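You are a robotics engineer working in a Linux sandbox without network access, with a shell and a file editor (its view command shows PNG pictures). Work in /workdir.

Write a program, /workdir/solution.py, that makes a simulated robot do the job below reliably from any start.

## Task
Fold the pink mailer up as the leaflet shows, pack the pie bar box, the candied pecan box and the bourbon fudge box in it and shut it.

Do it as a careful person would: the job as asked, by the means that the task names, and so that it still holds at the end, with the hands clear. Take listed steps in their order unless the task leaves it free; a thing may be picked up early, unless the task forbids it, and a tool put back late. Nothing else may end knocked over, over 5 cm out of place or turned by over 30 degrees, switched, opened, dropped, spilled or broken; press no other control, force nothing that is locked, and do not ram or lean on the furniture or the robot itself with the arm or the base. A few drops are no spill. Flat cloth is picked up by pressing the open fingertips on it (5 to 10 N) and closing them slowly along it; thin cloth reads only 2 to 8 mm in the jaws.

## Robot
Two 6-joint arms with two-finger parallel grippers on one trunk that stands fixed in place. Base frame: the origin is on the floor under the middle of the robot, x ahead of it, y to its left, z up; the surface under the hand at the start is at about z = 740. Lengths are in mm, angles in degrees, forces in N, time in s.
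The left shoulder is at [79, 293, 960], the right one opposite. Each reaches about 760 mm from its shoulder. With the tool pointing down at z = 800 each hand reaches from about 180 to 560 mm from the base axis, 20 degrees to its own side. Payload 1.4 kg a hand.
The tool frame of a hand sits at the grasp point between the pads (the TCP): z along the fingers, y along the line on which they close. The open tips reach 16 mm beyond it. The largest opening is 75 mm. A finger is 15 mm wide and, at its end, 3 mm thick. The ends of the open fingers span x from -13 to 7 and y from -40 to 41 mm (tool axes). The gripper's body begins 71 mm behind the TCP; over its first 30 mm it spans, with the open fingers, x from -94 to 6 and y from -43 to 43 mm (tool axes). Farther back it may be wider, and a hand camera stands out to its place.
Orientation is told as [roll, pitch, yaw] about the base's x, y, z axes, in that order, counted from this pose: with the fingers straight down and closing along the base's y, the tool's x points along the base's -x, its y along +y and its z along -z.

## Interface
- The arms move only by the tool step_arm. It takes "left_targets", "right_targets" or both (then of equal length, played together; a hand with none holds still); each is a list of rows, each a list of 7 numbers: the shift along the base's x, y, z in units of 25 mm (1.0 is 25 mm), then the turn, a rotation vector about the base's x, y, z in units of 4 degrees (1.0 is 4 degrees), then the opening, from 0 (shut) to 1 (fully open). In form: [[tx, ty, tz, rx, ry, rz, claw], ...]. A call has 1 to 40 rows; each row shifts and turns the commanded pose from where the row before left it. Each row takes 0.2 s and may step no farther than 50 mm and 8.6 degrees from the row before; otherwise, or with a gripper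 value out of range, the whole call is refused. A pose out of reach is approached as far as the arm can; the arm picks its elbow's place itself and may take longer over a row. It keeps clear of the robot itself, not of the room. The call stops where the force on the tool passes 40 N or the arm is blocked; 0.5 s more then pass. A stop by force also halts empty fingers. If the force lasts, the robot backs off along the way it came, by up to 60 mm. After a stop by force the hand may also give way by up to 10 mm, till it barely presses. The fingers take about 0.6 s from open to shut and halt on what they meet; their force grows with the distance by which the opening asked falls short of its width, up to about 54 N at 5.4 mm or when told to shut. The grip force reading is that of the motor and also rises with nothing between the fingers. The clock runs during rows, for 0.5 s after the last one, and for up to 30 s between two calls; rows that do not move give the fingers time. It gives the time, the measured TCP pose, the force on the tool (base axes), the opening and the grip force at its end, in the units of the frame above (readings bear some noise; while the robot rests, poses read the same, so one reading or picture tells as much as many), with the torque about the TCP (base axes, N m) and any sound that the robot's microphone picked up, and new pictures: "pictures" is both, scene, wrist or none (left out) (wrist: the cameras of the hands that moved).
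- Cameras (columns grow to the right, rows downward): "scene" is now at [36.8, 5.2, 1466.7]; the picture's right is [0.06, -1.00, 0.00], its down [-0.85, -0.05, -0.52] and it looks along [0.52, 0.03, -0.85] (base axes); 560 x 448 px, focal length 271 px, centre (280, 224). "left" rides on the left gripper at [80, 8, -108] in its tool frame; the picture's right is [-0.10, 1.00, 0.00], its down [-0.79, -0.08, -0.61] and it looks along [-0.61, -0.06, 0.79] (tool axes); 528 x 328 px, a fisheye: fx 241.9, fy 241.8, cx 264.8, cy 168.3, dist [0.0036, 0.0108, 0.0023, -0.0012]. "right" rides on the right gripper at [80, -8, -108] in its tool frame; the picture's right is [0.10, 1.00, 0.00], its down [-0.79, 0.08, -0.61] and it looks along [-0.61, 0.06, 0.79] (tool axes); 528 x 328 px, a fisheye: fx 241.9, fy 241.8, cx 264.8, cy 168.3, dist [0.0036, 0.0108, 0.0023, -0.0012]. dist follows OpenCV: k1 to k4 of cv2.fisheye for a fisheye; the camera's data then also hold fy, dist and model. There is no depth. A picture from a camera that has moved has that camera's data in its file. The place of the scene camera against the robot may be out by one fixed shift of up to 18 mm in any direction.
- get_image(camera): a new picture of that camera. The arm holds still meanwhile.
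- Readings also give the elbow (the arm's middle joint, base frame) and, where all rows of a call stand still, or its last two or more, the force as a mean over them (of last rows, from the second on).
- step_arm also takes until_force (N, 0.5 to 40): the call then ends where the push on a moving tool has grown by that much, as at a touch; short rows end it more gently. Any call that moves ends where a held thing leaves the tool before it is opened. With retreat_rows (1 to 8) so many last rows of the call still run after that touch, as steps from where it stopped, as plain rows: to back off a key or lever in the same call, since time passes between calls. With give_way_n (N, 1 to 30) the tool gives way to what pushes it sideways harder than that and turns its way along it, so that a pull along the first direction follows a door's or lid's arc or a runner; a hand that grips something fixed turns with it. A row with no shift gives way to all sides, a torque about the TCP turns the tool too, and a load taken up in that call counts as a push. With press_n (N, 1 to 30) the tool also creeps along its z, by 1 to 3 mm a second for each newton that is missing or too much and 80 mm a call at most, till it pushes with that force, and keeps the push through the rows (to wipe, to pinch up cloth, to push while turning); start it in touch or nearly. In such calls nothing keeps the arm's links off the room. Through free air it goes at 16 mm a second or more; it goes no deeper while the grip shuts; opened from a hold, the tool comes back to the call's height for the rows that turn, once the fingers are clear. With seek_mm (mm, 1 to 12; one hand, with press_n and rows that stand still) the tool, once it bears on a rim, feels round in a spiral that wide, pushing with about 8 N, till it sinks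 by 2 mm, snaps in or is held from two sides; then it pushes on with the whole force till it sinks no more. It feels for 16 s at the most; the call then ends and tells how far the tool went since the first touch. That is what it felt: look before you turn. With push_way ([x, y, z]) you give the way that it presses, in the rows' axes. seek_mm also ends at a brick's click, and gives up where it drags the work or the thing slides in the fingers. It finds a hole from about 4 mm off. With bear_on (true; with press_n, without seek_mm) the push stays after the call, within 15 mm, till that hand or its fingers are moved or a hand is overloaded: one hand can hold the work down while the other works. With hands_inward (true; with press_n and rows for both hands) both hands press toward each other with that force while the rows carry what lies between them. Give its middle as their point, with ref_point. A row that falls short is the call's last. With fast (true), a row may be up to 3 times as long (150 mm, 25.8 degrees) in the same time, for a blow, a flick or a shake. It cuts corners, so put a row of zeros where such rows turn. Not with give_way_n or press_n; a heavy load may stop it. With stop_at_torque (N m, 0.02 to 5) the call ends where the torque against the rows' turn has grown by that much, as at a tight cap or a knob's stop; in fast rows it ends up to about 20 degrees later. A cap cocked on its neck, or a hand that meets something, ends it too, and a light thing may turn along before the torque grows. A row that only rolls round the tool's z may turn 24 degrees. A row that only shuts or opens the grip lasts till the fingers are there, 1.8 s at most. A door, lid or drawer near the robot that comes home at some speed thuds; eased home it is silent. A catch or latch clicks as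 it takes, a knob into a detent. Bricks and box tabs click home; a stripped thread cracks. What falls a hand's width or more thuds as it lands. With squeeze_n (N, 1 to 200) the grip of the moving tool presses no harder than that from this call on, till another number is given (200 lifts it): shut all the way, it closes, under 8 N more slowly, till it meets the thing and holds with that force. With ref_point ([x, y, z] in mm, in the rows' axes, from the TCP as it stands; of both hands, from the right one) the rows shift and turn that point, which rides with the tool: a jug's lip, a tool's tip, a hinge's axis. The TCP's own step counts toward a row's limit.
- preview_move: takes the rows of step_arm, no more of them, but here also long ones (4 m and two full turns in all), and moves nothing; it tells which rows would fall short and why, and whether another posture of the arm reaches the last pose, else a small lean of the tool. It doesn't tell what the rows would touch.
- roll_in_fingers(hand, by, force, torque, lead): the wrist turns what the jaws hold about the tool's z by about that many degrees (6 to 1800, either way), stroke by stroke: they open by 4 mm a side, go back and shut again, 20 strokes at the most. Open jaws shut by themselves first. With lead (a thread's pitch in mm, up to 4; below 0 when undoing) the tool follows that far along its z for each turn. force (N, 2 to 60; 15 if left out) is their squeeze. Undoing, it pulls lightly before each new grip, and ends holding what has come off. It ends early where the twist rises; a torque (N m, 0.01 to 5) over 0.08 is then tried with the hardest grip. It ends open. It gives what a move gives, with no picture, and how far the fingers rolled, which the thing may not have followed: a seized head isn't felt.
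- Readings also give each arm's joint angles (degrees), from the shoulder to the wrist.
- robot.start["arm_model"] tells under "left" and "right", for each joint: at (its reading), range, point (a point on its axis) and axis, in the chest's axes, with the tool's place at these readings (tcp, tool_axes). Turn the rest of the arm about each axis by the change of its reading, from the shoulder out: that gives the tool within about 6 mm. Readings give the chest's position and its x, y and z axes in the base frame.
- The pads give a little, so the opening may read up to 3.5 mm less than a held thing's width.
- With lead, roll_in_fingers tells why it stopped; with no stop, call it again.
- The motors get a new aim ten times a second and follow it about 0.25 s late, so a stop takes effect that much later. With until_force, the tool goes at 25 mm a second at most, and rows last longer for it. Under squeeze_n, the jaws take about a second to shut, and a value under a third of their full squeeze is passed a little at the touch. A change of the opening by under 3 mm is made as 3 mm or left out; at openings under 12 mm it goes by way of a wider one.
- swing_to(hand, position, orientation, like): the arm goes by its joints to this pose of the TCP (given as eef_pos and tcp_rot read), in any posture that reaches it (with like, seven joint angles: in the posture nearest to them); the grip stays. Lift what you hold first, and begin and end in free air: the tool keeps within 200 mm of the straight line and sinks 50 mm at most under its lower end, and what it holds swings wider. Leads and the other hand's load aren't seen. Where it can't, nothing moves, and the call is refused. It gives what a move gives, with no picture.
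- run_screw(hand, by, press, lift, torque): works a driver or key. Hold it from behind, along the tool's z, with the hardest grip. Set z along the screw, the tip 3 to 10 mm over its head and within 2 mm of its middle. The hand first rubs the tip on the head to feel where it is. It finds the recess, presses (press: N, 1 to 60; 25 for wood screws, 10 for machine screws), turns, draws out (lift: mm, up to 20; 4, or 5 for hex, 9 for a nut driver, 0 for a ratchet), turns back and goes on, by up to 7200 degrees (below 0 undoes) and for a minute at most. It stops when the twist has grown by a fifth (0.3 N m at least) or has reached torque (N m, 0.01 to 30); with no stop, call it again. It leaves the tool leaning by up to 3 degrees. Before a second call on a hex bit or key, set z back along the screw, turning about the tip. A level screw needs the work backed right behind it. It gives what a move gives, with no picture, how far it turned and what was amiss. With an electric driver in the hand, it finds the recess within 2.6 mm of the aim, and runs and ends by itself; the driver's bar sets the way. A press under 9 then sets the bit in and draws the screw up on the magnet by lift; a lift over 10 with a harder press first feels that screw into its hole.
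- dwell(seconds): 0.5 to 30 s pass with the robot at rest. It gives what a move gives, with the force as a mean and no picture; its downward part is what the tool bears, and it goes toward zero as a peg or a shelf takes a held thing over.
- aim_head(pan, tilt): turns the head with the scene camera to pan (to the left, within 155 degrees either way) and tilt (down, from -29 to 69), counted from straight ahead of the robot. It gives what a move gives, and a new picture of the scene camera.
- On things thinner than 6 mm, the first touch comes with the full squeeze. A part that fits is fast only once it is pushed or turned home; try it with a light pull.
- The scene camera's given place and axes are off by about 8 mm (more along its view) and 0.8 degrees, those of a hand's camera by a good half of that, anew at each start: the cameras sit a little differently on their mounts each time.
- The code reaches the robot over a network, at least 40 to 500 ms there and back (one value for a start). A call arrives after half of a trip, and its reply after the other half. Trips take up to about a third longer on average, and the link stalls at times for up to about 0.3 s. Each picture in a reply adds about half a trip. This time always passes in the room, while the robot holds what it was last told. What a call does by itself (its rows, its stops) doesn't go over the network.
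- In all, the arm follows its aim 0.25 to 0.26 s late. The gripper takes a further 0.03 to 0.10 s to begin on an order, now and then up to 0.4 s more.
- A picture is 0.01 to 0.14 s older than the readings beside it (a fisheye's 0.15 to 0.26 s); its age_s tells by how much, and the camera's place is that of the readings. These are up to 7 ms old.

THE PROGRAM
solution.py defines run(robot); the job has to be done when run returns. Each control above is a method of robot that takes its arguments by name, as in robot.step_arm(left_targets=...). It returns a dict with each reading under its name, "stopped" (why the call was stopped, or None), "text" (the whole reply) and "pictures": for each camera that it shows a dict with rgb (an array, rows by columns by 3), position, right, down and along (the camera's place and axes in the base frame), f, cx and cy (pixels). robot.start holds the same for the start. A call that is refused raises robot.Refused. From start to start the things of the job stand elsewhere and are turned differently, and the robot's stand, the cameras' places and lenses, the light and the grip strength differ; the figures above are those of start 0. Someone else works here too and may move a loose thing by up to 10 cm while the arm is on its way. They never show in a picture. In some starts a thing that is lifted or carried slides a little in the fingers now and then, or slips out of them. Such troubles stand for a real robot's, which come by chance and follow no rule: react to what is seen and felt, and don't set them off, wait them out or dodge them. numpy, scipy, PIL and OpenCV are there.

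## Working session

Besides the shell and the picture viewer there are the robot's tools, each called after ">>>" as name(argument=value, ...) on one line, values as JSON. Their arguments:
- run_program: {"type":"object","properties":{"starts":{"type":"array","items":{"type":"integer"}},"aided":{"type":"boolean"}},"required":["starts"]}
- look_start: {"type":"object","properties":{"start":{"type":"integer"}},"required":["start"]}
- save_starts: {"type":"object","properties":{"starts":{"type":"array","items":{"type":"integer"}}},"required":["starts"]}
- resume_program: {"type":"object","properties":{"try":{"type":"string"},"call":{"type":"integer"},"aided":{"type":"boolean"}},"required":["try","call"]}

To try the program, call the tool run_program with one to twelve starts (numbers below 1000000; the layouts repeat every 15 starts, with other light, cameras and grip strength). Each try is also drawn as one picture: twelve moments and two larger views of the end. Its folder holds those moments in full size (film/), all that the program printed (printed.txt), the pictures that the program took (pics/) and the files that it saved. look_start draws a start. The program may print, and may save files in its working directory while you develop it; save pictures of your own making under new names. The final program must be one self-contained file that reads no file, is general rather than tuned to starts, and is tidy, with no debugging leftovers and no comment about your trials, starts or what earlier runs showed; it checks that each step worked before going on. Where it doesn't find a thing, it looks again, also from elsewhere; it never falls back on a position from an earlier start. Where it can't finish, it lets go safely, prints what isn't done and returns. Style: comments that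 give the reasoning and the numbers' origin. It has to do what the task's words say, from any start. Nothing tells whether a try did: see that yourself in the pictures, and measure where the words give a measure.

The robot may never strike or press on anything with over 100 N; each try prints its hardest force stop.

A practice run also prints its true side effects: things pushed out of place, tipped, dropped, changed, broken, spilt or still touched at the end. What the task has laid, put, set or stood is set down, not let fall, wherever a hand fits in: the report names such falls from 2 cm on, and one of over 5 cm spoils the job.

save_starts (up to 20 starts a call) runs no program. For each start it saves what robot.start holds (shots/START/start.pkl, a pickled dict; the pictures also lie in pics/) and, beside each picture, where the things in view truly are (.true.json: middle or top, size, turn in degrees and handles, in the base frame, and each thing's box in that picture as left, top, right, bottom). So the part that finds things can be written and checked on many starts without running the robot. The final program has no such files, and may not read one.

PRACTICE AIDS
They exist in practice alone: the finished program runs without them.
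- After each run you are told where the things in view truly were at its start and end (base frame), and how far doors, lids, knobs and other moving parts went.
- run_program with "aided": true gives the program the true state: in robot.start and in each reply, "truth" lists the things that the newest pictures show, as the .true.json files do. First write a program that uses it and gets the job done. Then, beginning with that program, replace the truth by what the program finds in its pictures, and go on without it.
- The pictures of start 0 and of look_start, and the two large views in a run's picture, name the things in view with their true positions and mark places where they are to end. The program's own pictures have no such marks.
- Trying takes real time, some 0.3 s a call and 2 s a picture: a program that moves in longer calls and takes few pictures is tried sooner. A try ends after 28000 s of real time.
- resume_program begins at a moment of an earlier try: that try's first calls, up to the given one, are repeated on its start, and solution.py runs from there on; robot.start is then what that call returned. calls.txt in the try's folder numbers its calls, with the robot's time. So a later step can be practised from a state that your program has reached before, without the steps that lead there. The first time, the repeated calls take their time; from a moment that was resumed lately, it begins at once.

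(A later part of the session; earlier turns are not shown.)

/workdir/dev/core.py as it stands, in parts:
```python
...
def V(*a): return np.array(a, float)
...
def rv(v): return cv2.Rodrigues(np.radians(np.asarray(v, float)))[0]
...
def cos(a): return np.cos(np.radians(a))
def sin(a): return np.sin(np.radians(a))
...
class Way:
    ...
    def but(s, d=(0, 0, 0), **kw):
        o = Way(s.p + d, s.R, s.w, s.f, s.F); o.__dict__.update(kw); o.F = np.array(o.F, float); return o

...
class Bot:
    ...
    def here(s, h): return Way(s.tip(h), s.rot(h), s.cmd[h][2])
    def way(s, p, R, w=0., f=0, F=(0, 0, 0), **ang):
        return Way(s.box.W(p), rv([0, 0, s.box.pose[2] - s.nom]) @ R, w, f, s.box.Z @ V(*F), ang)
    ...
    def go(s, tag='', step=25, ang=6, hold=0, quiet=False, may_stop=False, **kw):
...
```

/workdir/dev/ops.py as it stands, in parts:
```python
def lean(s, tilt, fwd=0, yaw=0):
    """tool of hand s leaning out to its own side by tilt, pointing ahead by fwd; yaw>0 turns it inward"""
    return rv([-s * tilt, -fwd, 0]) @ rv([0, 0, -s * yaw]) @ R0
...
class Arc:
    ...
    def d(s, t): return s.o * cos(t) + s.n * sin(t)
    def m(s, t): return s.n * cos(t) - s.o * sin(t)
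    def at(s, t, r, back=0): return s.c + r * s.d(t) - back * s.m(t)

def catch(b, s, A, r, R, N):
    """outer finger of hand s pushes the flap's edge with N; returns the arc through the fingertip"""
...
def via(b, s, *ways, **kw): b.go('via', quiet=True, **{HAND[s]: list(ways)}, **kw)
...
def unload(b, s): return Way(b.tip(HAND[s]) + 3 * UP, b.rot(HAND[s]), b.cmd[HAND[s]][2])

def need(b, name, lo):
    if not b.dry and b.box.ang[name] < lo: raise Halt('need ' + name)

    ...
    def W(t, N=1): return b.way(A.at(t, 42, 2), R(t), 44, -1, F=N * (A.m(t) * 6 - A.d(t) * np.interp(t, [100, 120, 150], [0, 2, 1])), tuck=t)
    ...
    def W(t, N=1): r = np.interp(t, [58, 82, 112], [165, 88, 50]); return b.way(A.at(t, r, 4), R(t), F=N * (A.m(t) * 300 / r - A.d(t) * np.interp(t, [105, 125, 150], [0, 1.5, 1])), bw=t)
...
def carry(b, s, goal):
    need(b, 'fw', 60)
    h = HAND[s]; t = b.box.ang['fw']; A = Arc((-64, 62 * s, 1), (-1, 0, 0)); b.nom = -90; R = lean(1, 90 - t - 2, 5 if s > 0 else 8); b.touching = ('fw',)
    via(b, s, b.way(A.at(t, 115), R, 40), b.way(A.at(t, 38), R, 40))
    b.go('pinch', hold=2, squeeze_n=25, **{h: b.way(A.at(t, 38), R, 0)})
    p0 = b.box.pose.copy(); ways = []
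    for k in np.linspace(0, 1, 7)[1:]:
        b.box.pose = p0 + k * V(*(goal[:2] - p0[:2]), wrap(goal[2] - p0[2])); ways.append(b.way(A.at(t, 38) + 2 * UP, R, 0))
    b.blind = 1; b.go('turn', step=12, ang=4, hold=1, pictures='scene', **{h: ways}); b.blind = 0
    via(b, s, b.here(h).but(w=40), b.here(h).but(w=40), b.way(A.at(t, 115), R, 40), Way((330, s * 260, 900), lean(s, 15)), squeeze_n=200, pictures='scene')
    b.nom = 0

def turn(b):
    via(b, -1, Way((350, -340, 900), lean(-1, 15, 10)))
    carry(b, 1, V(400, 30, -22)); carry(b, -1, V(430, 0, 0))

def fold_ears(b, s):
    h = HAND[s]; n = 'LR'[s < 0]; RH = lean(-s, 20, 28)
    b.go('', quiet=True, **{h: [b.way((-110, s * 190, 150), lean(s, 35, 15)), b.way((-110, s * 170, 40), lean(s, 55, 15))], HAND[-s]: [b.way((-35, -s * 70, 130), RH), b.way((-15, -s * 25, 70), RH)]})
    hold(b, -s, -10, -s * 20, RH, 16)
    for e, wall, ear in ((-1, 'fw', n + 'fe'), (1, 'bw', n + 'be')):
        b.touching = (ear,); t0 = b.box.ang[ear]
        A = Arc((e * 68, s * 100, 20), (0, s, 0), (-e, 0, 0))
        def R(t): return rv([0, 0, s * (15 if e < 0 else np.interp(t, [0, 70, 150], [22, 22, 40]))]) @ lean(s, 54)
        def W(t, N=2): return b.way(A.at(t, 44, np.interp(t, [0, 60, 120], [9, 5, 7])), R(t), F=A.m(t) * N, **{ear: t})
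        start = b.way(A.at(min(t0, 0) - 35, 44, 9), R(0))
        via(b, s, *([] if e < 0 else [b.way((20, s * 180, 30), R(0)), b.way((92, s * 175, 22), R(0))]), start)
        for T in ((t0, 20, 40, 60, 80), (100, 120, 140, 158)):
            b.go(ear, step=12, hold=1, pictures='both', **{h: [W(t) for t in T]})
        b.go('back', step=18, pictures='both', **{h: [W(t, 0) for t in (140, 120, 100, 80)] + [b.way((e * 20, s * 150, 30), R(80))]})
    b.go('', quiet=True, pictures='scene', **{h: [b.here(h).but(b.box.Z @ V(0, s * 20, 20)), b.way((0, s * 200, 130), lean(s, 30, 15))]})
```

>>> resume_program(try="026_start10", call=9, aided=true)

```text
start 10: the program ran to its end; ended at 106 s after 36 calls; force stops 0; side effects: none; picture: runs/030_start10/film.png
truly, at the start (base frame, mm): pink mailer middle [403.0, 2.0, 741.0], turned -95.0 degrees; pie bar box middle [452.0, 451.0, 750.0], turned -39.0 degrees; pink mailer inside top [407.0, 2.0, 743.0], turned -95.0 degrees; candied pecan box middle [526.0, 282.0, 750.0], turned -170.0 degrees; bourbon fudge box middle [488.0, -385.0, 750.0], turned -78.0 degrees; pink mailer left front ear middle [320.0, 139.0, 741.0], turned to -0.0 degrees (shut 90.0, open 0.0); pink mailer left inner wall middle [421.0, 206.0, 741.0], turned to 0.0 degrees (shut 90.0, open 0.0); pink mailer left wall top middle [418.0, 171.0, 741.0], turned to 0.0 degrees (shut 90.0, open 0.0); pink mailer left outer wall middle [415.0, 137.0, 741.0], turned to 0.0 degrees (shut 90.0, open 0.0); pink mailer right front ear middle [297.0, -117.0, 741.0], turned to -0.0 degrees (shut 90.0, open 0.0); pink mailer front wall middle [308.0, 11.0, 741.0], turned to 0.0 degrees (shut 90.0, open 0.0); pink mailer left back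 ear middle [508.0, 122.0, 741.0], turned to 0.0 degrees (shut 90.0, open 0.0); pink mailer right outer wall middle [390.0, -132.0, 741.0], turned to 0.0 degrees (shut 90.0, open 0.0); pink mailer right wall top middle [387.0, -167.0, 741.0], turned to 0.0 degrees (shut 90.0, open 0.0); pink mailer right inner wall middle [384.0, -201.0, 741.0], turned to 0.0 degrees (shut 90.0, open 0.0); pink mailer back wall middle [498.0, -7.0, 741.0], turned to -0.0 degrees (shut 90.0, open 0.0)
truly, at the end (base frame, mm): pink mailer middle [372.0, 284.0, 741.0], turned 176.0 degrees; pie bar box middle [452.0, 455.0, 750.0], turned -40.0 degrees; pink mailer inside top [372.0, 280.0, 743.0], turned 176.0 degrees; candied pecan box middle [551.0, 427.0, 750.0], turned 147.0 degrees; bourbon fudge box middle [488.0, -385.0, 750.0], turned -78.0 degrees; pink mailer front wall middle [378.0, 379.0, 748.0], turned to 11.4 degrees (shut 90.0, open 0.0); pink mailer tuck flap middle [362.0, 136.0, 926.0], turned to 57.6 degrees (shut 90.0, open 0.0); pink mailer right lid wing middle [248.0, 160.0, 848.0], turned to 0.1 degrees (shut 90.0, open 0.0); pink mailer back wall middle [367.0, 202.0, 767.0], turned to 54.4 degrees (shut 90.0, open 0.0); pink mailer left front ear middle [506.0, 369.0, 748.0], turned to 0.6 degrees (shut 90.0, open 0.0); pink mailer lid middle [363.0, 153.0, 847.0], turned to 6.2 degrees (shut 90.0, open 0.0); pink mailer right front ear middle [250.0, 386.0, 748.0], turned to 0.1 degrees (shut 90.0, open 0.0); pink mailer left outer wall middle [507.0, 276.0, 742.0], turned to 0.0 degrees (shut 90.0, open 0.0); pink mailer right outer wall middle [237.0, 293.0, 741.0], turned to -0.4 degrees (shut 90.0, open 0.0); pink mailer left back ear middle [495.0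, 195.0, 766.0], turned to 0.2 degrees (shut 90.0, open 0.0); pink mailer left lid wing middle [479.0, 145.0, 848.0], turned to 0.1 degrees (shut 90.0, open 0.0)
truly, parts that move: pink mailer left front ear turns from 90 (shut) to 0 (open) degrees: -0 at the start, -0 to 0.6 on the way, 0.6 at the end; pink mailer left inner wall turns from 90 (shut) to 0 (open) degrees: 0 at the start, 0 to 0.2 on the way, 0.2 at the end; pink mailer left wall top turns from 90 (shut) to 0 (open) degrees: 0 at the start, -0.1 to 0 on the way, -0.1 at the end; pink mailer left outer wall turns from 90 (shut) to 0 (open) degrees: 0 at the start, 0 to 1.2 on the way, 0 at the end; pink mailer right front ear turns from 90 (shut) to 0 (open) degrees: -0 at the start, -0 to 0.1 on the way, 0.1 at the end; pink mailer front wall turns from 90 (shut) to 0 (open) degrees: 0 at the start, 0 to 34.9 on the way, 11.4 at the end; pink mailer left back ear turns from 90 (shut) to 0 (open) degrees: 0 at the start, 0 to 0.3 on the way, 0.2 at the end; pink mailer right outer wall turns from 90 (shut) to 0 (open) degrees: 0 at the start, -5.5 to 0.3 on the way, -0.4 at the end
13 hold l[94,-18,1]F[2,-0,21] M394,24,-88 
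15 edge touch r[299,-1,4]F[-4,-0,7] M394,24,-88 
16 edge push r[289,-2,3]F[-1,-10,11] M394,24,-88 
   z0 1.7 off 3.1 dz -1.5
17 prise r[281,-1,36]F[1,-6,-2] M394,24,-88 lid=9 tuck=2
18 prise r[270,-1,75]F[-0,-7,-1] M394,24,-88 lid=21 tuck=5
19 prise off r[299,3,90]F[-0,0,-1] M394,24,-88 lid=3
24 hold l[203,-4,3]F[-1,5,20] M393,23,-88,t2 lid=3 tuck=13
25 tuck r[220,-2,54]F[3,-5,1] M394,23,-88,t2 lid=3 tuck=111
27 tuck r[239,-4,17]F[-2,-0,1] M387,100,-88 lid=4 tuck=57
28 back r[300,-1,104]F[2,1,-1] M384,128,-88 lid=5 tuck=57
31 hold l[-88,-12,1]F[0,-1,13] M384,128,-88 lid=5 tuck=57
33 rock r[134,-17,220]F[2,-1,-2] M385,142,-88,t35 Rout=-6 Rtop=-5 bw=14 fw=35 lid=16 tuck=56
34 rock back r[214,-16,25]F[-2,-1,2] M385,131,-88,t9 fw=9 lid=6 tuck=57
38 hold l[-15,-3,0]F[2,-0,14] M385,131,-88 Rtop=-2 bw=10 fw=10 lid=13 tuck=57
39 crank58 r[157,-17,139]F[-0,-1,-3] M385,131,-88 bw=45 fw=10 lid=17 tuck=56
40 crank82 r[81,-16,91]F[-2,-6,2] M385,131,-88 bw=74 fw=10 lid=11 tuck=56
41 crank120 r[35,-15,54]F[-3,-3,4] M385,131,-88 Rtop=-2 bw=117 fw=10 lid=6 tuck=56
43 crank r[96,-1,26]F[-2,-4,1] M379,239,265 bw=77 fw=11 lid=8 tuck=59
44 back r[173,-9,94]F[2,2,-2] M372,284,266 bw=54 fw=11 lid=6 tuck=58
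45 via r[141,-131,249]F[-3,-5,-2] M372,284,266 bw=54 fw=11 lid=6 tuck=58 right hand out of reach, approached as far as the arm can: row 14 (row 14: joint 4 at its end (1 is at the shoulder); short by 13.
HALT via
```

```bash
cd /workdir
cat > dev/e15.py <<'E'
def job(b):
    b.nom = -90
    via(b, -1, unload(b, -1), b.way((5, -80, 100), lean(-1, 0, 20)), b.way((0, -110, 220), lean(-1, 0, 12)), b.way((100, -110, 310), lean(-1, 15, 12)), b.way((300, -70, 200), lean(-1, 15, 10)))
    turn(b); fold_ears(b, 1)
    via(b, -1, unload(b, -1), b.way((-35, -50, 120), lean(-1, 20, 28))); fold_ears(b, -1)
E
python3 - <<'E'
s=open('dev/ops.py').read()
s=s.replace("A = Arc((e * 68, s * 100, 20), (0, s, 0), (-e, 0, 0))","tw = min(90, b.box.ang[wall] + 6); A = Arc((e * (64 + 17 * cos(tw)), s * 100, 3 + 17 * sin(tw)), (0, s, 0), (-e * sin(tw), 0, cos(tw)))")
s=s.replace("start = b.way(A.at(min(t0, 0) - 35, 44, 9), R(0))","start = b.way(A.at(min(t0, 0), 44) + V(e * 32, 0, 0), R(0))")
s=s.replace("def W(t, N=2): return b.way(A.at(t, 44, np.interp(t, [0, 60, 120], [9, 5, 7])), R(t)","def W(t, N=2): return b.way(A.at(t, 44, np.interp(t, [0, 60, 120], [9, 5, 7])) + 3 * UP * (t < 30), R(t)")
s=s.replace("need(b, 'fw', 60)","need(b, 'fw', 50)")
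open('dev/ops.py','w').write(s)
E
./mk e15 10 27 44
```

```text
  ! 45 via r PLATE 11@0 /26
  ! 65 Lbe l body-Lwing 4@7 /9
  ! 79 Rbe r body-Rwing 4@7 /9
time 94
```

>>> resume_program(try="027_start10", call=44, aided=true)

```text
start 10: the program ran to its end; ended at 195 s after 37 calls; force stops 0; side effects: pie box is still touched; picture: runs/031_start10/film.png
truly, at the start (base frame, mm): pink mailer middle [403.0, 2.0, 741.0], turned -95.0 degrees; pie bar box middle [452.0, 451.0, 750.0], turned -39.0 degrees; pink mailer inside top [407.0, 2.0, 743.0], turned -95.0 degrees; candied pecan box middle [526.0, 282.0, 750.0], turned -170.0 degrees; bourbon fudge box middle [488.0, -385.0, 750.0], turned -78.0 degrees; pink mailer left front ear middle [320.0, 139.0, 741.0], turned to -0.0 degrees (shut 90.0, open 0.0); pink mailer left inner wall middle [421.0, 206.0, 741.0], turned to 0.0 degrees (shut 90.0, open 0.0); pink mailer left wall top middle [418.0, 171.0, 741.0], turned to 0.0 degrees (shut 90.0, open 0.0); pink mailer left outer wall middle [415.0, 137.0, 741.0], turned to 0.0 degrees (shut 90.0, open 0.0); pink mailer right front ear middle [297.0, -117.0, 741.0], turned to -0.0 degrees (shut 90.0, open 0.0); pink mailer front wall middle [308.0, 11.0, 741.0], turned to 0.0 degrees (shut 90.0, open 0.0); pink mailer left back ear middle [508.0, 122.0, 741.0], turned to 0.0 degrees (shut 90.0, open 0.0); pink mailer right outer wall middle [390.0, -132.0, 741.0], turned to 0.0 degrees (shut 90.0, open 0.0); pink mailer right wall top middle [387.0, -167.0, 741.0], turned to 0.0 degrees (shut 90.0, open 0.0); pink mailer right inner wall middle [384.0, -201.0, 741.0], turned to 0.0 degrees (shut 90.0, open 0.0); pink mailer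 back wall middle [498.0, -7.0, 741.0], turned to -0.0 degrees (shut 90.0, open 0.0)
truly, at the end (base frame, mm): pink mailer middle [434.0, -2.0, 741.0], turned -90.0 degrees; pie bar box middle [452.0, 451.0, 750.0], turned -39.0 degrees; pink mailer inside top [438.0, -2.0, 743.0], turned -90.0 degrees; candied pecan box middle [519.0, 301.0, 750.0], turned 177.0 degrees; bourbon fudge box middle [488.0, -380.0, 750.0], turned -82.0 degrees; pink mailer front wall middle [354.0, -2.0, 768.0], turned to 58.5 degrees (shut 90.0, open 0.0); pink mailer left front ear middle [378.0, 104.0, 782.0], turned to 77.8 degrees (shut 90.0, open 0.0); pink mailer left back ear middle [486.0, 104.0, 781.0], turned to 77.5 degrees (shut 90.0, open 0.0); pink mailer left outer wall middle [433.0, 133.0, 742.0], turned to 0.0 degrees (shut 90.0, open 0.0); pink mailer back wall middle [512.0, -2.0, 770.0], turned to 63.3 degrees (shut 90.0, open 0.0); pink mailer left wall top middle [433.0, 168.0, 742.0], turned to -0.1 degrees (shut 90.0, open 0.0); pink mailer right inner wall middle [435.0, -206.0, 742.0], turned to -0.0 degrees (shut 90.0, open 0.0); pink mailer right wall top middle [434.0, -172.0, 742.0], turned to 0.1 degrees (shut 90.0, open 0.0); pink mailer right front ear middle [379.0, -105.0, 782.0], turned to 83.7 degrees (shut 90.0, open 0.0); pink mailer right lid wing middle [546.0, -117.0, 859.0], turned to 0.0 degrees (shut 90.0, open 0.0); pink mailer right back ear middle [487.0, -107.0, 781.0], turned to 80.3 degrees (shut 90.0, open 0.0)
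truly, parts that move: pink mailer left front ear turns from 90 (shut) to 0 (open) degrees: -0 at the start, -0 to 152 on the way, 77.8 at the end; pink mailer left inner wall turns from 90 (shut) to 0 (open) degrees: 0 at the start, 0 to 0.2 on the way, 0.1 at the end; pink mailer left wall top turns from 90 (shut) to 0 (open) degrees: 0 at the start, -0.1 to 0 on the way, -0.1 at the end; pink mailer left outer wall turns from 90 (shut) to 0 (open) degrees: 0 at the start, 0 to 0.9 on the way, 0 at the end; pink mailer right front ear turns from 90 (shut) to 0 (open) degrees: -0 at the start, -0 to 163.2 on the way, 83.7 at the end; pink mailer front wall turns from 90 (shut) to 0 (open) degrees: 0 at the start, 0 to 124.4 on the way, 58.5 at the end; pink mailer left back ear turns from 90 (shut) to 0 (open) degrees: 0 at the start, -7.7 to 151.4 on the way, 77.5 at the end; pink mailer right outer wall turns from 90 (shut) to 0 (open) degrees: 0 at the start, 0 to 0.6 on the way, 0 at the end
48 pinch l[-77,63,36]F[2,0,2] M403,12,-90,t1 bw=70 fw=65 lid=10
49 turn l[-81,56,38]F[1,-1,-0] M409,36,-19 bw=68 fw=66 lid=10
52 pinch r[-86,-58,36]F[-0,1,0] M411,35,-19 bw=68 fw=66 lid=10
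53 turn r[-80,-59,36]F[-1,3,1] M428,-2,0 bw=66 fw=67 lid=10
58 hold r[-22,-22,3]F[-2,-5,26] M430,1,0 bw=66 fw=64 lid=9
60 Lfe l[-31,112,34]F[-2,1,0] M430,1,0 Lfe=75 bw=66 fw=67
61 Lfe l[-51,61,25]F[1,0,0] M430,1,0 Lfe=152 bw=66 fw=60
62 back l[-18,151,28]F[-0,-1,0] M430,1,0 Lfe=78 bw=66 fw=60
64 Lbe l[28,113,31]F[1,1,-1] M430,1,0 Lbe=76 Lfe=78 bw=73 fw=60
65 Lbe l[50,64,26]F[-2,2,2] M430,1,0 Lbe=151 Lfe=78 bw=58 fw=60 lid=9
66 back l[21,152,26]F[0,-1,-1] M430,1,0 Lbe=78 Lfe=78 bw=58 fw=60
72 hold l[-19,26,3]F[-4,4,26] M434,-2,0 Lbe=78 Lfe=78 bw=58 fw=60
74 Rfe r[-36,-108,38]F[-2,-2,1] M434,-2,0 Lbe=78 Lfe=78 Rfe=80 bw=58 fw=66
75 Rfe r[-58,-58,28]F[-0,-1,-1] M434,-2,0 Lbe=78 Lfe=78 Rfe=163 bw=58 fw=58
76 back r[-22,-146,31]F[-2,0,2] M434,-2,0 Lbe=78 Lfe=78 Rfe=84 bw=58 fw=58
78 Rbe r[28,-108,37]F[2,-1,-2] M434,-2,0 Lbe=78 Lfe=78 Rbe=83 Rfe=84 bw=70 fw=58
79 Rbe r[49,-59,28]F[-2,-0,3] M434,-2,0 Lbe=78 Lfe=78 Rbe=157 Rfe=84 bw=63 fw=58 lid=9
80 back r[17,-145,29]F[2,1,-1] M434,-2,0 Lbe=78 Lfe=78 Rbe=80 Rfe=84 bw=63 fw=58
```

```bash
cd /workdir && ./m.py 31 49s 53s 61sl 65sl 81s 80rs c=3 crop=130,90,430,330
```

```text
(no output)
```

View /workdir/tmp/a.png

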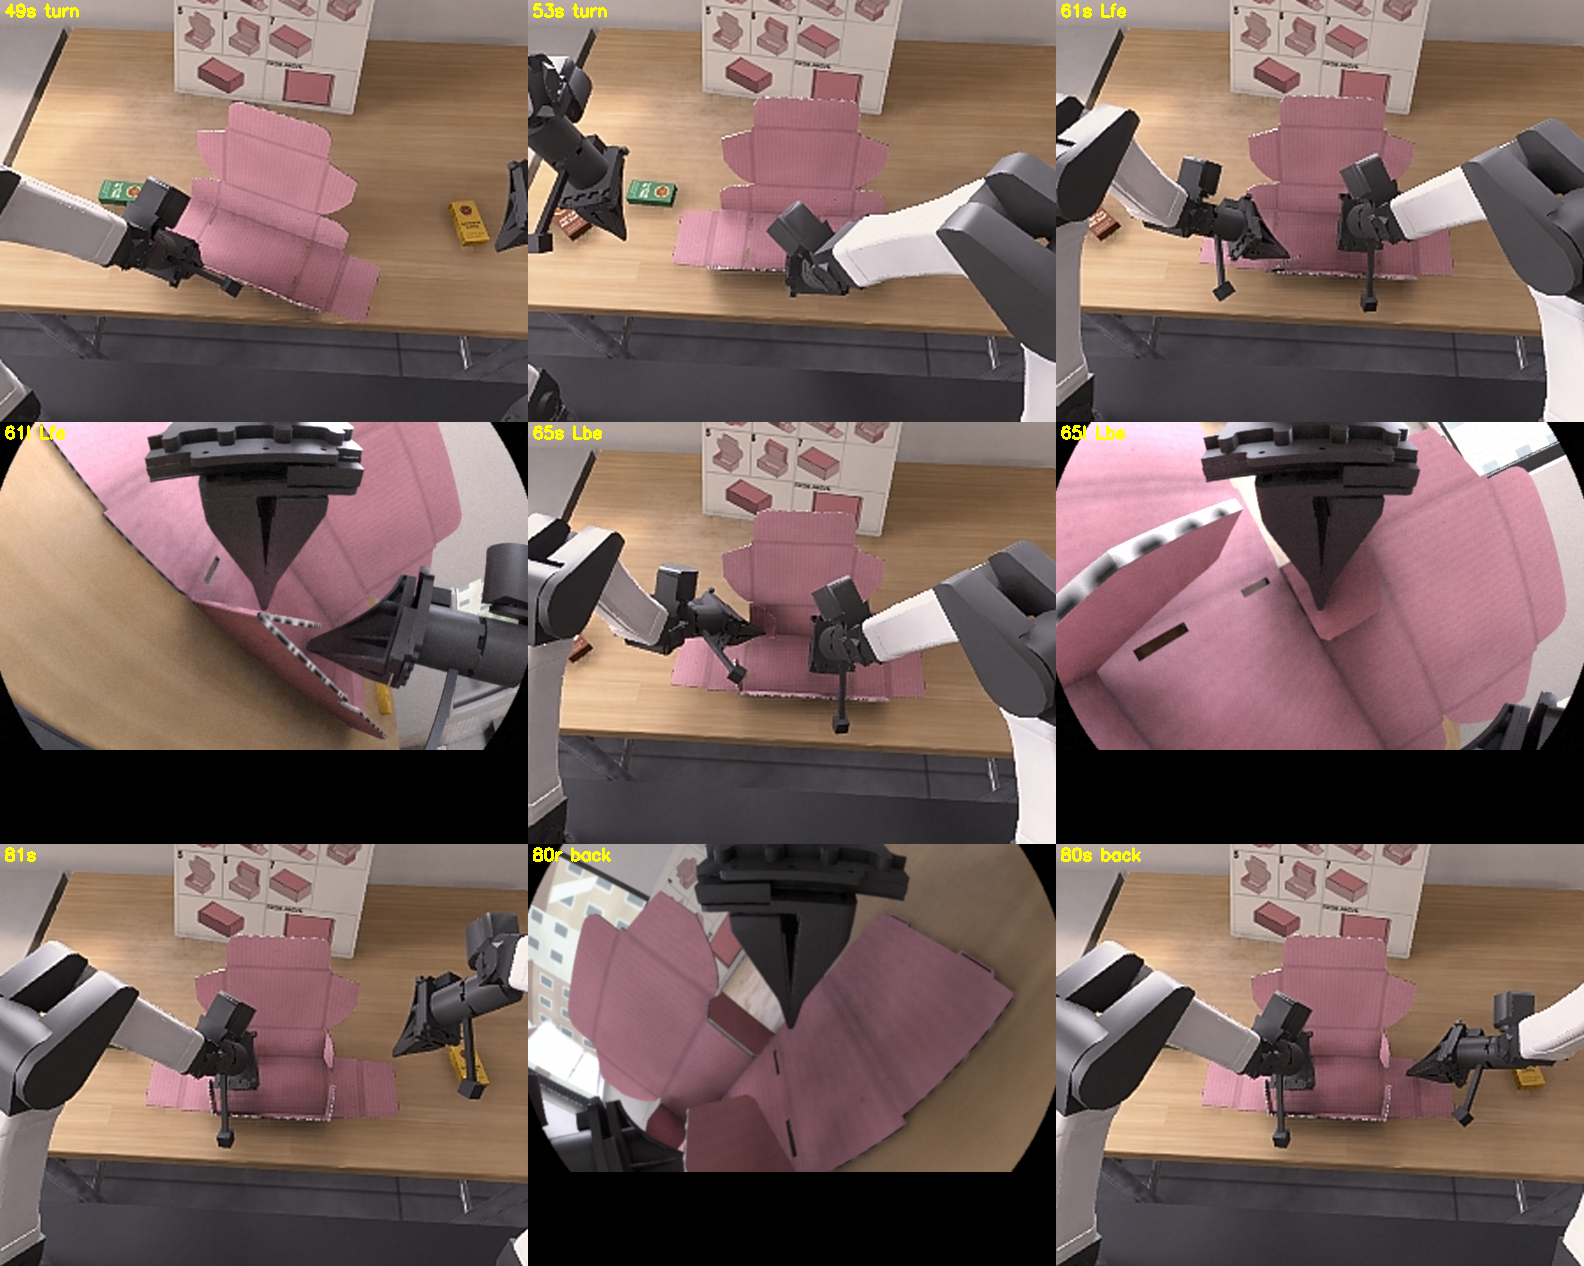

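```bash
cd /workdir
cat >> dev/ops.py <<'E'

def crease_side(b, s):
    h = HAND[s]; n = 'LR'[s < 0]; b.touching = (n + 'in', n + 'top', n + 'out'); b.blind = 1
    R1 = lambda tilt, yaw=10: rv([0, 0, yaw * s]) @ lean(s, tilt, 10); P = 12; r = 65
    A = catch(b, s, Arc((0, s * 168, 0), (0, s, 0)), r, R1(9), P)
    W = lambda t: b.way(A.at(t, r), R1(9), 44, s, F=-A.d(t) * P + A.m(t) * 3 * min(1, t / 10))
    b.go('prise', step=3, **{h: [W(t) for t in (0, 7, 14)]})
    b.go('prise', step=4, pictures='both', **{h: [W(t) for t in (22, 30, 38)]})
    b.go('push', step=6, hold=1, pictures='both', **{h: [b.way((0, s * y, z), R1(tilt, yaw), w, s, F=(0, -s * N, -1)) for y, z, tilt, yaw, w, N in ((205, 42, 14, 7, 44, 8), (185, 42, 20, 3, 40, 5), (160, 40, 22, 0, 32, 4))]})
    b.go('off', step=15, pictures='both', **{h: [b.way((0, s * y, z), R1(22, 0), 32, s) for y, z in ((190, 40), (225, 45), (250, 70))]})
    need(b, n + 'in', 5)
    A = Arc((0, s * 166, 4), (0, s, 0)); R = lambda t: lean(s, np.interp(t, [90, 180], [50, 38]), 10)
    via(b, s, b.way((0, s * 245, 30), R(0)))
    b.go('fold', step=10, hold=1, pictures='both', **{h: [b.way((0, s * 200, 30), R(0), F=(0, -2 * s, -1)), b.way((0, s * 172, 36), R(0), F=(0, -4 * s, -1))] + [b.way(A.at(t, 38, 4), R(t), F=A.m(t) * 5.5) for t in (110, 130, 150, 165, 180)]})
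    b.go('press', step=10, hold=2, pictures='both', **{h: b.way(A.at(180, 38, 4), R(180), F=-12 * UP)})
    b.go('back', step=15, hold=1, pictures='both', **{h: [b.way(A.at(t, 38, 6), R(t)) for t in (160, 135, 110, 85)] + [b.way((0, s * 220, 40), R(90))]})
    b.blind = 0

def roll_side(b, s):
    h = HAND[s]; n = 'LR'[s < 0]; b.touching = (n + 'in', n + 'top', n + 'out'); X = -12
    R = lambda tilt: lean(s, tilt, 16); A = Arc((X, s * 103, 1), (0, s, 0))
    via(b, s, b.way((X, s * 235, 25), R(50), 75, s), b.way((X, s * 195, 2), R(50), 75, s)); b.blind = 1
    b.go('knee', step=8, hold=1, pictures='both', **{h: b.way((X, s * 168, 1), R(50), 75, s, F=(0, -2 * s, -2))})
    for T in (((8, 60), (20, 55), (35, 50), (50, 46)), ((65, 44), (78, 42), (88, 40))):
        b.go('raise', step=8, hold=1, pictures='both', **{h: [b.way(A.at(t, r, 2), R(50), 75, s, F=A.m(t) * 4) for t, r in T]})
    for tilt, w, z in ((42, 62, 36), (30, 45, 34), (18, 28, 32), (6, 14, 30), (0, 0, 28)):
        b.go('roll', step=6, ang=3, hold=1, pictures='both', **{h: b.way((X, s * (105 - 4 * (w == 0)), z), R(tilt), w, s)})
    b.go('open', pictures='both', **{h: [b.here(h).but(w=40), b.here(h).but(w=40), b.here(h).but(70 * UP, w=40)]})
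    b.blind = 0
E
cat > dev/e16.py <<'E'
def job(b):
    crease_side(b, -1); roll_side(b, -1)
E
./mk e16 10 31 81
```

```text
  ! 93 via l body-Lfe 8@0 /3
time 44
```

>>> resume_program(try="031_start10", call=81, aided=true)

```text
start 10: the program ran to its end; ended at 238 s after 21 calls; force stops 0; side effects: pie box is still touched; picture: runs/032_start10/film.png
truly, at the start (base frame, mm): pink mailer middle [403.0, 2.0, 741.0], turned -95.0 degrees; pie bar box middle [452.0, 451.0, 750.0], turned -39.0 degrees; pink mailer inside top [407.0, 2.0, 743.0], turned -95.0 degrees; candied pecan box middle [526.0, 282.0, 750.0], turned -170.0 degrees; bourbon fudge box middle [488.0, -385.0, 750.0], turned -78.0 degrees; pink mailer left front ear middle [320.0, 139.0, 741.0], turned to -0.0 degrees (shut 90.0, open 0.0); pink mailer left inner wall middle [421.0, 206.0, 741.0], turned to 0.0 degrees (shut 90.0, open 0.0); pink mailer left wall top middle [418.0, 171.0, 741.0], turned to 0.0 degrees (shut 90.0, open 0.0); pink mailer left outer wall middle [415.0, 137.0, 741.0], turned to 0.0 degrees (shut 90.0, open 0.0); pink mailer right front ear middle [297.0, -117.0, 741.0], turned to -0.0 degrees (shut 90.0, open 0.0); pink mailer front wall middle [308.0, 11.0, 741.0], turned to 0.0 degrees (shut 90.0, open 0.0); pink mailer left back ear middle [508.0, 122.0, 741.0], turned to 0.0 degrees (shut 90.0, open 0.0); pink mailer right outer wall middle [390.0, -132.0, 741.0], turned to 0.0 degrees (shut 90.0, open 0.0); pink mailer right wall top middle [387.0, -167.0, 741.0], turned to 0.0 degrees (shut 90.0, open 0.0); pink mailer right inner wall middle [384.0, -201.0, 741.0], turned to 0.0 degrees (shut 90.0, open 0.0); pink mailer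 back wall middle [498.0, -7.0, 741.0], turned to -0.0 degrees (shut 90.0, open 0.0)
truly, at the end (base frame, mm): pink mailer middle [436.0, 3.0, 741.0], turned -90.0 degrees; pie bar box middle [452.0, 451.0, 750.0], turned -39.0 degrees; pink mailer inside top [440.0, 3.0, 743.0], turned -90.0 degrees; candied pecan box middle [519.0, 301.0, 750.0], turned 177.0 degrees; bourbon fudge box middle [488.0, -380.0, 750.0], turned -82.0 degrees; pink mailer front wall middle [354.0, 3.0, 767.0], turned to 55.5 degrees (shut 90.0, open 0.0); pink mailer right front ear middle [378.0, -100.0, 783.0], turned to 83.7 degrees (shut 90.0, open 0.0); pink mailer left front ear middle [377.0, 109.0, 782.0], turned to 77.3 degrees (shut 90.0, open 0.0); pink mailer right back ear middle [488.0, -102.0, 781.0], turned to 80.2 degrees (shut 90.0, open 0.0); pink mailer back wall middle [514.0, 3.0, 770.0], turned to 63.3 degrees (shut 90.0, open 0.0); pink mailer left back ear middle [488.0, 110.0, 781.0], turned to 77.0 degrees (shut 90.0, open 0.0); pink mailer left outer wall middle [435.0, 138.0, 742.0], turned to 0.4 degrees (shut 90.0, open 0.0); pink mailer right outer wall middle [436.0, -132.0, 742.0], turned to 0.0 degrees (shut 90.0, open 0.0); pink mailer right wall top middle [436.0, -167.0, 742.0], turned to -0.1 degrees (shut 90.0, open 0.0); pink mailer right lid wing middle [548.0, -112.0, 859.0], turned to 0.0 degrees (shut 90.0, open 0.0); pink mailer left wall top middle [435.0, 173.0, 742.0], turned to -0.2 degrees (shut 90.0, open 0.0)
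truly, parts that move: pink mailer left front ear turns from 90 (shut) to 0 (open) degrees: -0 at the start, -0 to 152 on the way, 77.3 at the end; pink mailer left inner wall turns from 90 (shut) to 0 (open) degrees: 0 at the start, 0 to 0.1 on the way, 0.1 at the end; pink mailer left wall top turns from 90 (shut) to 0 (open) degrees: 0 at the start, -0.2 to 0 on the way, -0.2 at the end; pink mailer left outer wall turns from 90 (shut) to 0 (open) degrees: 0 at the start, 0 to 0.9 on the way, 0.4 at the end; pink mailer right front ear turns from 90 (shut) to 0 (open) degrees: -0 at the start, -0 to 163.2 on the way, 83.7 at the end; pink mailer front wall turns from 90 (shut) to 0 (open) degrees: 0 at the start, 0 to 67 on the way, 55.5 at the end; pink mailer left back ear turns from 90 (shut) to 0 (open) degrees: 0 at the start, -1 to 151.4 on the way, 77 at the end; pink mailer right outer wall turns from 90 (shut) to 0 (open) degrees: 0 at the start, -0.1 to 2.6 on the way, 0 at the end
83 edge touch r[-3,-219,4]F[-2,-1,9] M434,-2,0 Lbe=78 Lfe=78 Rbe=80 Rfe=84 bw=63 fw=58
84 edge push r[-4,-211,2]F[2,-12,15] M434,-2,0 Lbe=78 Lfe=78 Rbe=80 Rfe=84 bw=63 fw=58
   z0 2.0 off 0.2 dz -2.1
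85 prise r[-2,-205,20]F[-0,-8,-2] M434,-2,0 Lbe=78 Lfe=78 Rbe=80 Rfe=84 Rin=3 Rout=3 Rtop=4 bw=63 fw=58
86 prise r[-3,-194,43]F[1,-11,2] M434,-2,0 Lbe=78 Lfe=78 Rbe=80 Rfe=84 Rin=22 Rtop=15 bw=63 fw=58
87 push r[-8,-197,36]F[-3,-23,11] M435,3,0 Lbe=77 Lfe=77 Rbe=80 Rfe=84 Rin=25 Rtop=6 bw=63 fw=58 lid=9
88 off r[-5,-232,74]F[-0,-0,-2] M435,3,0 Lbe=77 Lfe=77 Rbe=80 Rfe=84 Rin=9 bw=63 fw=58
90 fold r[-6,-131,5]F[-2,-3,8] M435,3,0 Lbe=77 Lfe=77 Rbe=80 Rfe=84 Rin=9 bw=63 fw=58
91 press r[-6,-131,4]F[1,-4,13] M435,3,0 Lbe=77 Lfe=77 Rbe=80 Rfe=84 Rin=9 bw=63 fw=58
92 back r[-1,-217,39]F[-2,1,2] M435,3,0 Lbe=77 Lfe=77 Rbe=80 Rfe=84 Rin=9 bw=63 fw=58 lid=9
94 knee r[-17,-144,35]F[-2,-14,15] M436,3,0 Lbe=77 Lfe=77 Rbe=80 Rfe=84 Rin=6 bw=63 fw=58
95 raise r[-20,-100,71]F[2,0,-2] M436,3,0 Lbe=77 Lfe=77 Rbe=80 Rfe=84 Rin=6 bw=63 fw=58
96 raise r[-22,-72,76]F[-0,-0,0] M436,3,0 Lbe=77 Lfe=77 Rbe=80 Rfe=92 Rin=6 bw=63 fw=58
97 roll r[-17,-78,58]F[1,-1,-1] M436,3,0 Lbe=77 Lfe=77 Rbe=80 Rfe=84 Rin=6 bw=63 fw=58
98 roll r[-15,-81,46]F[-2,-1,1] M436,3,0 Lbe=77 Lfe=77 Rbe=80 Rfe=84 Rin=6 bw=63 fw=57
99 roll r[-14,-87,37]F[-3,-2,1] M436,3,0 Lbe=77 Lfe=77 Rbe=80 Rfe=84 Rin=6 bw=63 fw=55
100 roll r[-14,-93,32]F[0,0,0] M436,3,0 Lbe=77 Lfe=77 Rbe=80 Rfe=84 Rin=6 bw=63 fw=55
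101 roll r[-14,-94,30]F[-3,-2,2] M436,3,0 Lbe=77 Lfe=77 Rfe=90 Rin=6 bw=63 fw=56 lid=9
102 open r[-18,-88,98]F[0,-0,-1] M436,3,0 Lbe=77 Lfe=77 Rbe=80 Rfe=84 bw=63 fw=56
```

```bash
cd /workdir && python3 - <<'E'
s=open('dev/ops.py').read()
a=s.index("    b.go('push', step=6"); c=s.index("    b.go('press', step=10, hold=2")
s=s[:a]+'''    b.go('prise', step=5, pictures='both', **{h: [W(t) for t in (46, 54, 62)]})
    b.go('off', step=15, pictures='both', **{h: [b.way(A.at(62, r + 6), R1(9), 44, s), b.way(A.at(55, r + 25), R1(9), 44, s), b.way((0, s * 255, 65), R1(20, 0))]})
    flatten(b, s)

def flatten(b, s):
    h = HAND[s]; n = 'LR'[s < 0]; b.touching = (n + 'in', n + 'top', n + 'out'); b.blind = 1
    need(b, n + 'in', 5)
    A = Arc((0, s * 166, 4), (0, s, 0)); R = lambda t: lean(s, np.interp(t, [30, 90], [37, 42]), 10)
    via(b, s, b.way((0, s * 250, 25), R(0)), b.way((0, s * 242, 4), R(0)))
    E = lambda t, z, N: b.way((0, s * (168 + 65 * cos(t) - (65 * sin(t) - z) * .27 - 2), z), R(t), F=(0, -s * N, 0))
    b.go('edge', step=6, hold=1, pictures='both', **{h: [E(18, 4, 4), E(24, 8, 6), E(34, 16, 7), E(45, 24, 6)]})
    b.go('edge', step=8, hold=1, pictures='both', **{h: [E(60, 31, 5), E(75, 35, 4.5), b.way(A.at(95, 36, 4), R(95), F=A.m(95) * 5)]})
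    b.go('fold', step=10, hold=1, pictures='both', **{h: [b.way(A.at(t, 38, 4), R(t), F=A.m(t) * 5.5) for t in (110, 130, 150, 165, 180)]})
    need(b, n + 'in', 40)
'''+s[c:]
open('dev/ops.py','w').write(s)
E
./mk e16 10 31 81
```

```text
  ! 95 via l body-Lfe 8@0 /4
time 47
```

>>> resume_program(try="031_start10", call=81, aided=true)

```text
start 10: the program ran to its end; ended at 219 s after 11 calls; force stops 1, the hardest at 40 N; side effects: pie box is still touched; pie box right inner is still touched; picture: runs/033_start10/film.png
truly, at the start (base frame, mm): pink mailer middle [403.0, 2.0, 741.0], turned -95.0 degrees; pie bar box middle [452.0, 451.0, 750.0], turned -39.0 degrees; pink mailer inside top [407.0, 2.0, 743.0], turned -95.0 degrees; candied pecan box middle [526.0, 282.0, 750.0], turned -170.0 degrees; bourbon fudge box middle [488.0, -385.0, 750.0], turned -78.0 degrees; pink mailer left front ear middle [320.0, 139.0, 741.0], turned to -0.0 degrees (shut 90.0, open 0.0); pink mailer left inner wall middle [421.0, 206.0, 741.0], turned to 0.0 degrees (shut 90.0, open 0.0); pink mailer left wall top middle [418.0, 171.0, 741.0], turned to 0.0 degrees (shut 90.0, open 0.0); pink mailer left outer wall middle [415.0, 137.0, 741.0], turned to 0.0 degrees (shut 90.0, open 0.0); pink mailer right front ear middle [297.0, -117.0, 741.0], turned to -0.0 degrees (shut 90.0, open 0.0); pink mailer front wall middle [308.0, 11.0, 741.0], turned to 0.0 degrees (shut 90.0, open 0.0); pink mailer left back ear middle [508.0, 122.0, 741.0], turned to 0.0 degrees (shut 90.0, open 0.0); pink mailer right outer wall middle [390.0, -132.0, 741.0], turned to 0.0 degrees (shut 90.0, open 0.0); pink mailer right wall top middle [387.0,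 -167.0, 741.0], turned to 0.0 degrees (shut 90.0, open 0.0); pink mailer right inner wall middle [384.0, -201.0, 741.0], turned to 0.0 degrees (shut 90.0, open 0.0); pink mailer back wall middle [498.0, -7.0, 741.0], turned to -0.0 degrees (shut 90.0, open 0.0)
truly, at the end (base frame, mm): pink mailer middle [438.0, 19.0, 741.0], turned -91.0 degrees; pink mailer inside top [442.0, 19.0, 743.0], turned -91.0 degrees; candied pecan box middle [519.0, 301.0, 750.0], turned 177.0 degrees; bourbon fudge box middle [488.0, -380.0, 750.0], turned -82.0 degrees; pink mailer right wall top middle [436.0, -145.0, 769.0], turned to 3.4 degrees (shut 90.0, open 0.0); pink mailer right inner wall middle [436.0, -164.0, 797.0], turned to 31.3 degrees (shut 90.0, open 0.0); pink mailer right outer wall middle [436.0, -113.0, 754.0], turned to 24.1 degrees (shut 90.0, open 0.0); pink mailer front wall middle [358.0, 20.0, 768.0], turned to 58.5 degrees (shut 90.0, open 0.0); pink mailer back wall middle [517.0, 18.0, 770.0], turned to 63.1 degrees (shut 90.0, open 0.0); pink mailer right front ear middle [381.0, -83.0, 782.0], turned to 83.4 degrees (shut 90.0, open 0.0); pink mailer left front ear middle [384.0, 126.0, 782.0], turned to 77.4 degrees (shut 90.0, open 0.0); pink mailer right back ear middle [489.0, -86.0, 781.0], turned to 80.0 degrees (shut 90.0, open 0.0); pink mailer left back ear middle [493.0, 125.0, 781.0], turned to 77.1 degrees (shut 90.0, open 0.0); pink mailer left outer wall middle [440.0, 154.0, 742.0], turned to 0.5 degrees (shut 90.0, open 0.0); pink mailer left wall top middle [441.0, 189.0, 742.0], turned to -0.1 degrees (shut 90.0, open 0.0); pink mailer lid middle [550.0, 18.0, 857.0], turned to 9.0 degrees (shut 90.0, open 0.0)
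truly, parts that move: pink mailer left front ear turns from 90 (shut) to 0 (open) degrees: -0 at the start, -0 to 77.8 on the way, 77.4 at the end; pink mailer left inner wall turns from 90 (shut) to 0 (open) degrees: 0 at the start, 0 to 0 on the way, 0 at the end; pink mailer left wall top turns from 90 (shut) to 0 (open) degrees: 0 at the start, -0.1 to 0 on the way, -0.1 at the end; pink mailer left outer wall turns from 90 (shut) to 0 (open) degrees: 0 at the start, 0 to 0.5 on the way, 0.5 at the end; pink mailer right front ear turns from 90 (shut) to 0 (open) degrees: -0 at the start, -0 to 83.7 on the way, 83.4 at the end; pink mailer front wall turns from 90 (shut) to 0 (open) degrees: 0 at the start, 0 to 58.5 on the way, 58.5 at the end; pink mailer left back ear turns from 90 (shut) to 0 (open) degrees: 0 at the start, 0 to 77.5 on the way, 77.1 at the end; pink mailer right outer wall turns from 90 (shut) to 0 (open) degrees: 0 at the start, -0.1 to 31.9 on the way, 24.1 at the end
83 edge touch r[-3,-219,4]F[-2,-1,9] M434,-2,0 Lbe=78 Lfe=78 Rbe=80 Rfe=84 bw=63 fw=58 lid=9
84 edge push r[-4,-211,2]F[2,-12,15] M434,-2,0 Lbe=78 Lfe=78 Rbe=80 Rfe=84 bw=63 fw=58 lid=9
   z0 2.0 off 0.2 dz -2.1
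85 prise r[-2,-205,20]F[-1,-9,-2] M434,-2,0 Lbe=78 Lfe=78 Rbe=80 Rfe=84 Rin=4 Rout=3 Rtop=4 bw=63 fw=58 lid=9
86 prise r[-3,-194,43]F[0,-11,2] M434,-2,0 Lbe=78 Lfe=78 Rbe=80 Rfe=84 Rin=22 Rtop=15 bw=63 fw=58
87 prise r[-3,-174,60]F[-1,-7,8] M434,-2,0 Lbe=78 Lfe=78 Rbe=80 Rfe=84 Rin=55 Rtop=8 bw=63 fw=58
88 off r[-2,-251,64]F[-5,1,1] M434,-2,0 Lbe=78 Lfe=78 Rbe=80 Rfe=84 Rin=24 bw=63 fw=58
90 edge r[-6,-194,28]F[0,-2,-0] M434,-2,0 Lbe=78 Lfe=78 Rbe=80 Rfe=84 Rin=42 Rout=5 Rtop=7 bw=63 fw=58 lid=9
91 edge r[-5,-163,40]F[-2,-3,-1] M434,-2,0 Lbe=78 Lfe=78 Rbe=80 Rfe=84 Rin=29 Rout=32 Rtop=4 bw=63 fw=58
92 fold r[-5,-176,4]F[0,-2,2] M438,19,-1 Lbe=77 Lfe=77 Rbe=80 Rfe=83 Rin=31 Rout=24 Rtop=3 bw=63 fw=58 lid=9 stopped in row 9 (right hand): the force on the tool passed its limit at 40 N (the readings are from after the stop); the commande
HALT fold
```

```bash
cd /workdir
python3 - <<'E'
s=open('dev/ops.py').read()
a=s.index("    b.go('prise', step=5, pictures='both', **{h: [W(t) for t in (46"); c=s.index("    b.go('press', step=10, hold=2")
s=s[:a]+'''    A = Arc(A.c + 4 * A.o, A.o); r = 60
    b.go('prise', step=5, pictures='both', **{h: [W(t) for t in (50, 60, 70)]})
    b.go('prise', step=5, pictures='both', **{h: [W(t) for t in (80, 90, 100)]})
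    b.go('off', step=15, pictures='both', **{h: [b.way(A.at(100, r + 8), R1(9), 44, s), b.way(A.at(80, r + 25), R1(9), 44, s), b.way((0, s * 250, 80), R1(20, 0))]})
    flatten(b, s)

def flatten(b, s):
    h = HAND[s]; n = 'LR'[s < 0]; b.touching = (n + 'in', n + 'top', n + 'out'); b.blind = 1
    need(b, n + 'in', 5)
    A = Arc((0, s * 172, 4), (0, s, 0)); R = lambda t: lean(s, np.interp(t, [60, 110], [32, 42]), 10)
    via(b, s, b.way((0, s * 245, 45), R(0)), b.way((0, s * 232, 32), R(0)))
    b.go('edge', step=8, hold=1, pictures='both', **{h: [b.way((0, s * 205, 33), R(0), F=(0, -2 * s, -1)), b.way((0, s * 175, 35), R(90), F=(0, -3 * s, -1))]})
    need(b, n + 'in', 60)
    b.go('fold', step=10, hold=1, pictures='both', **{h: [b.way(A.at(t, 34, 4), R(t), F=A.m(t) * 4) for t in (110, 130, 150)]})
    b.go('fold', step=10, hold=1, pictures='both', **{h: [b.way(A.at(t, 36, 4), R(t), F=A.m(t) * 5) for t in (165, 180)]})
    need(b, n + 'in', 60)
'''+s[c:]
open('dev/ops.py','w').write(s)
E
./mk e16 10 31 81
```

```text
  ! 96 via l body-Lfe 8@0 /5
time 49
```

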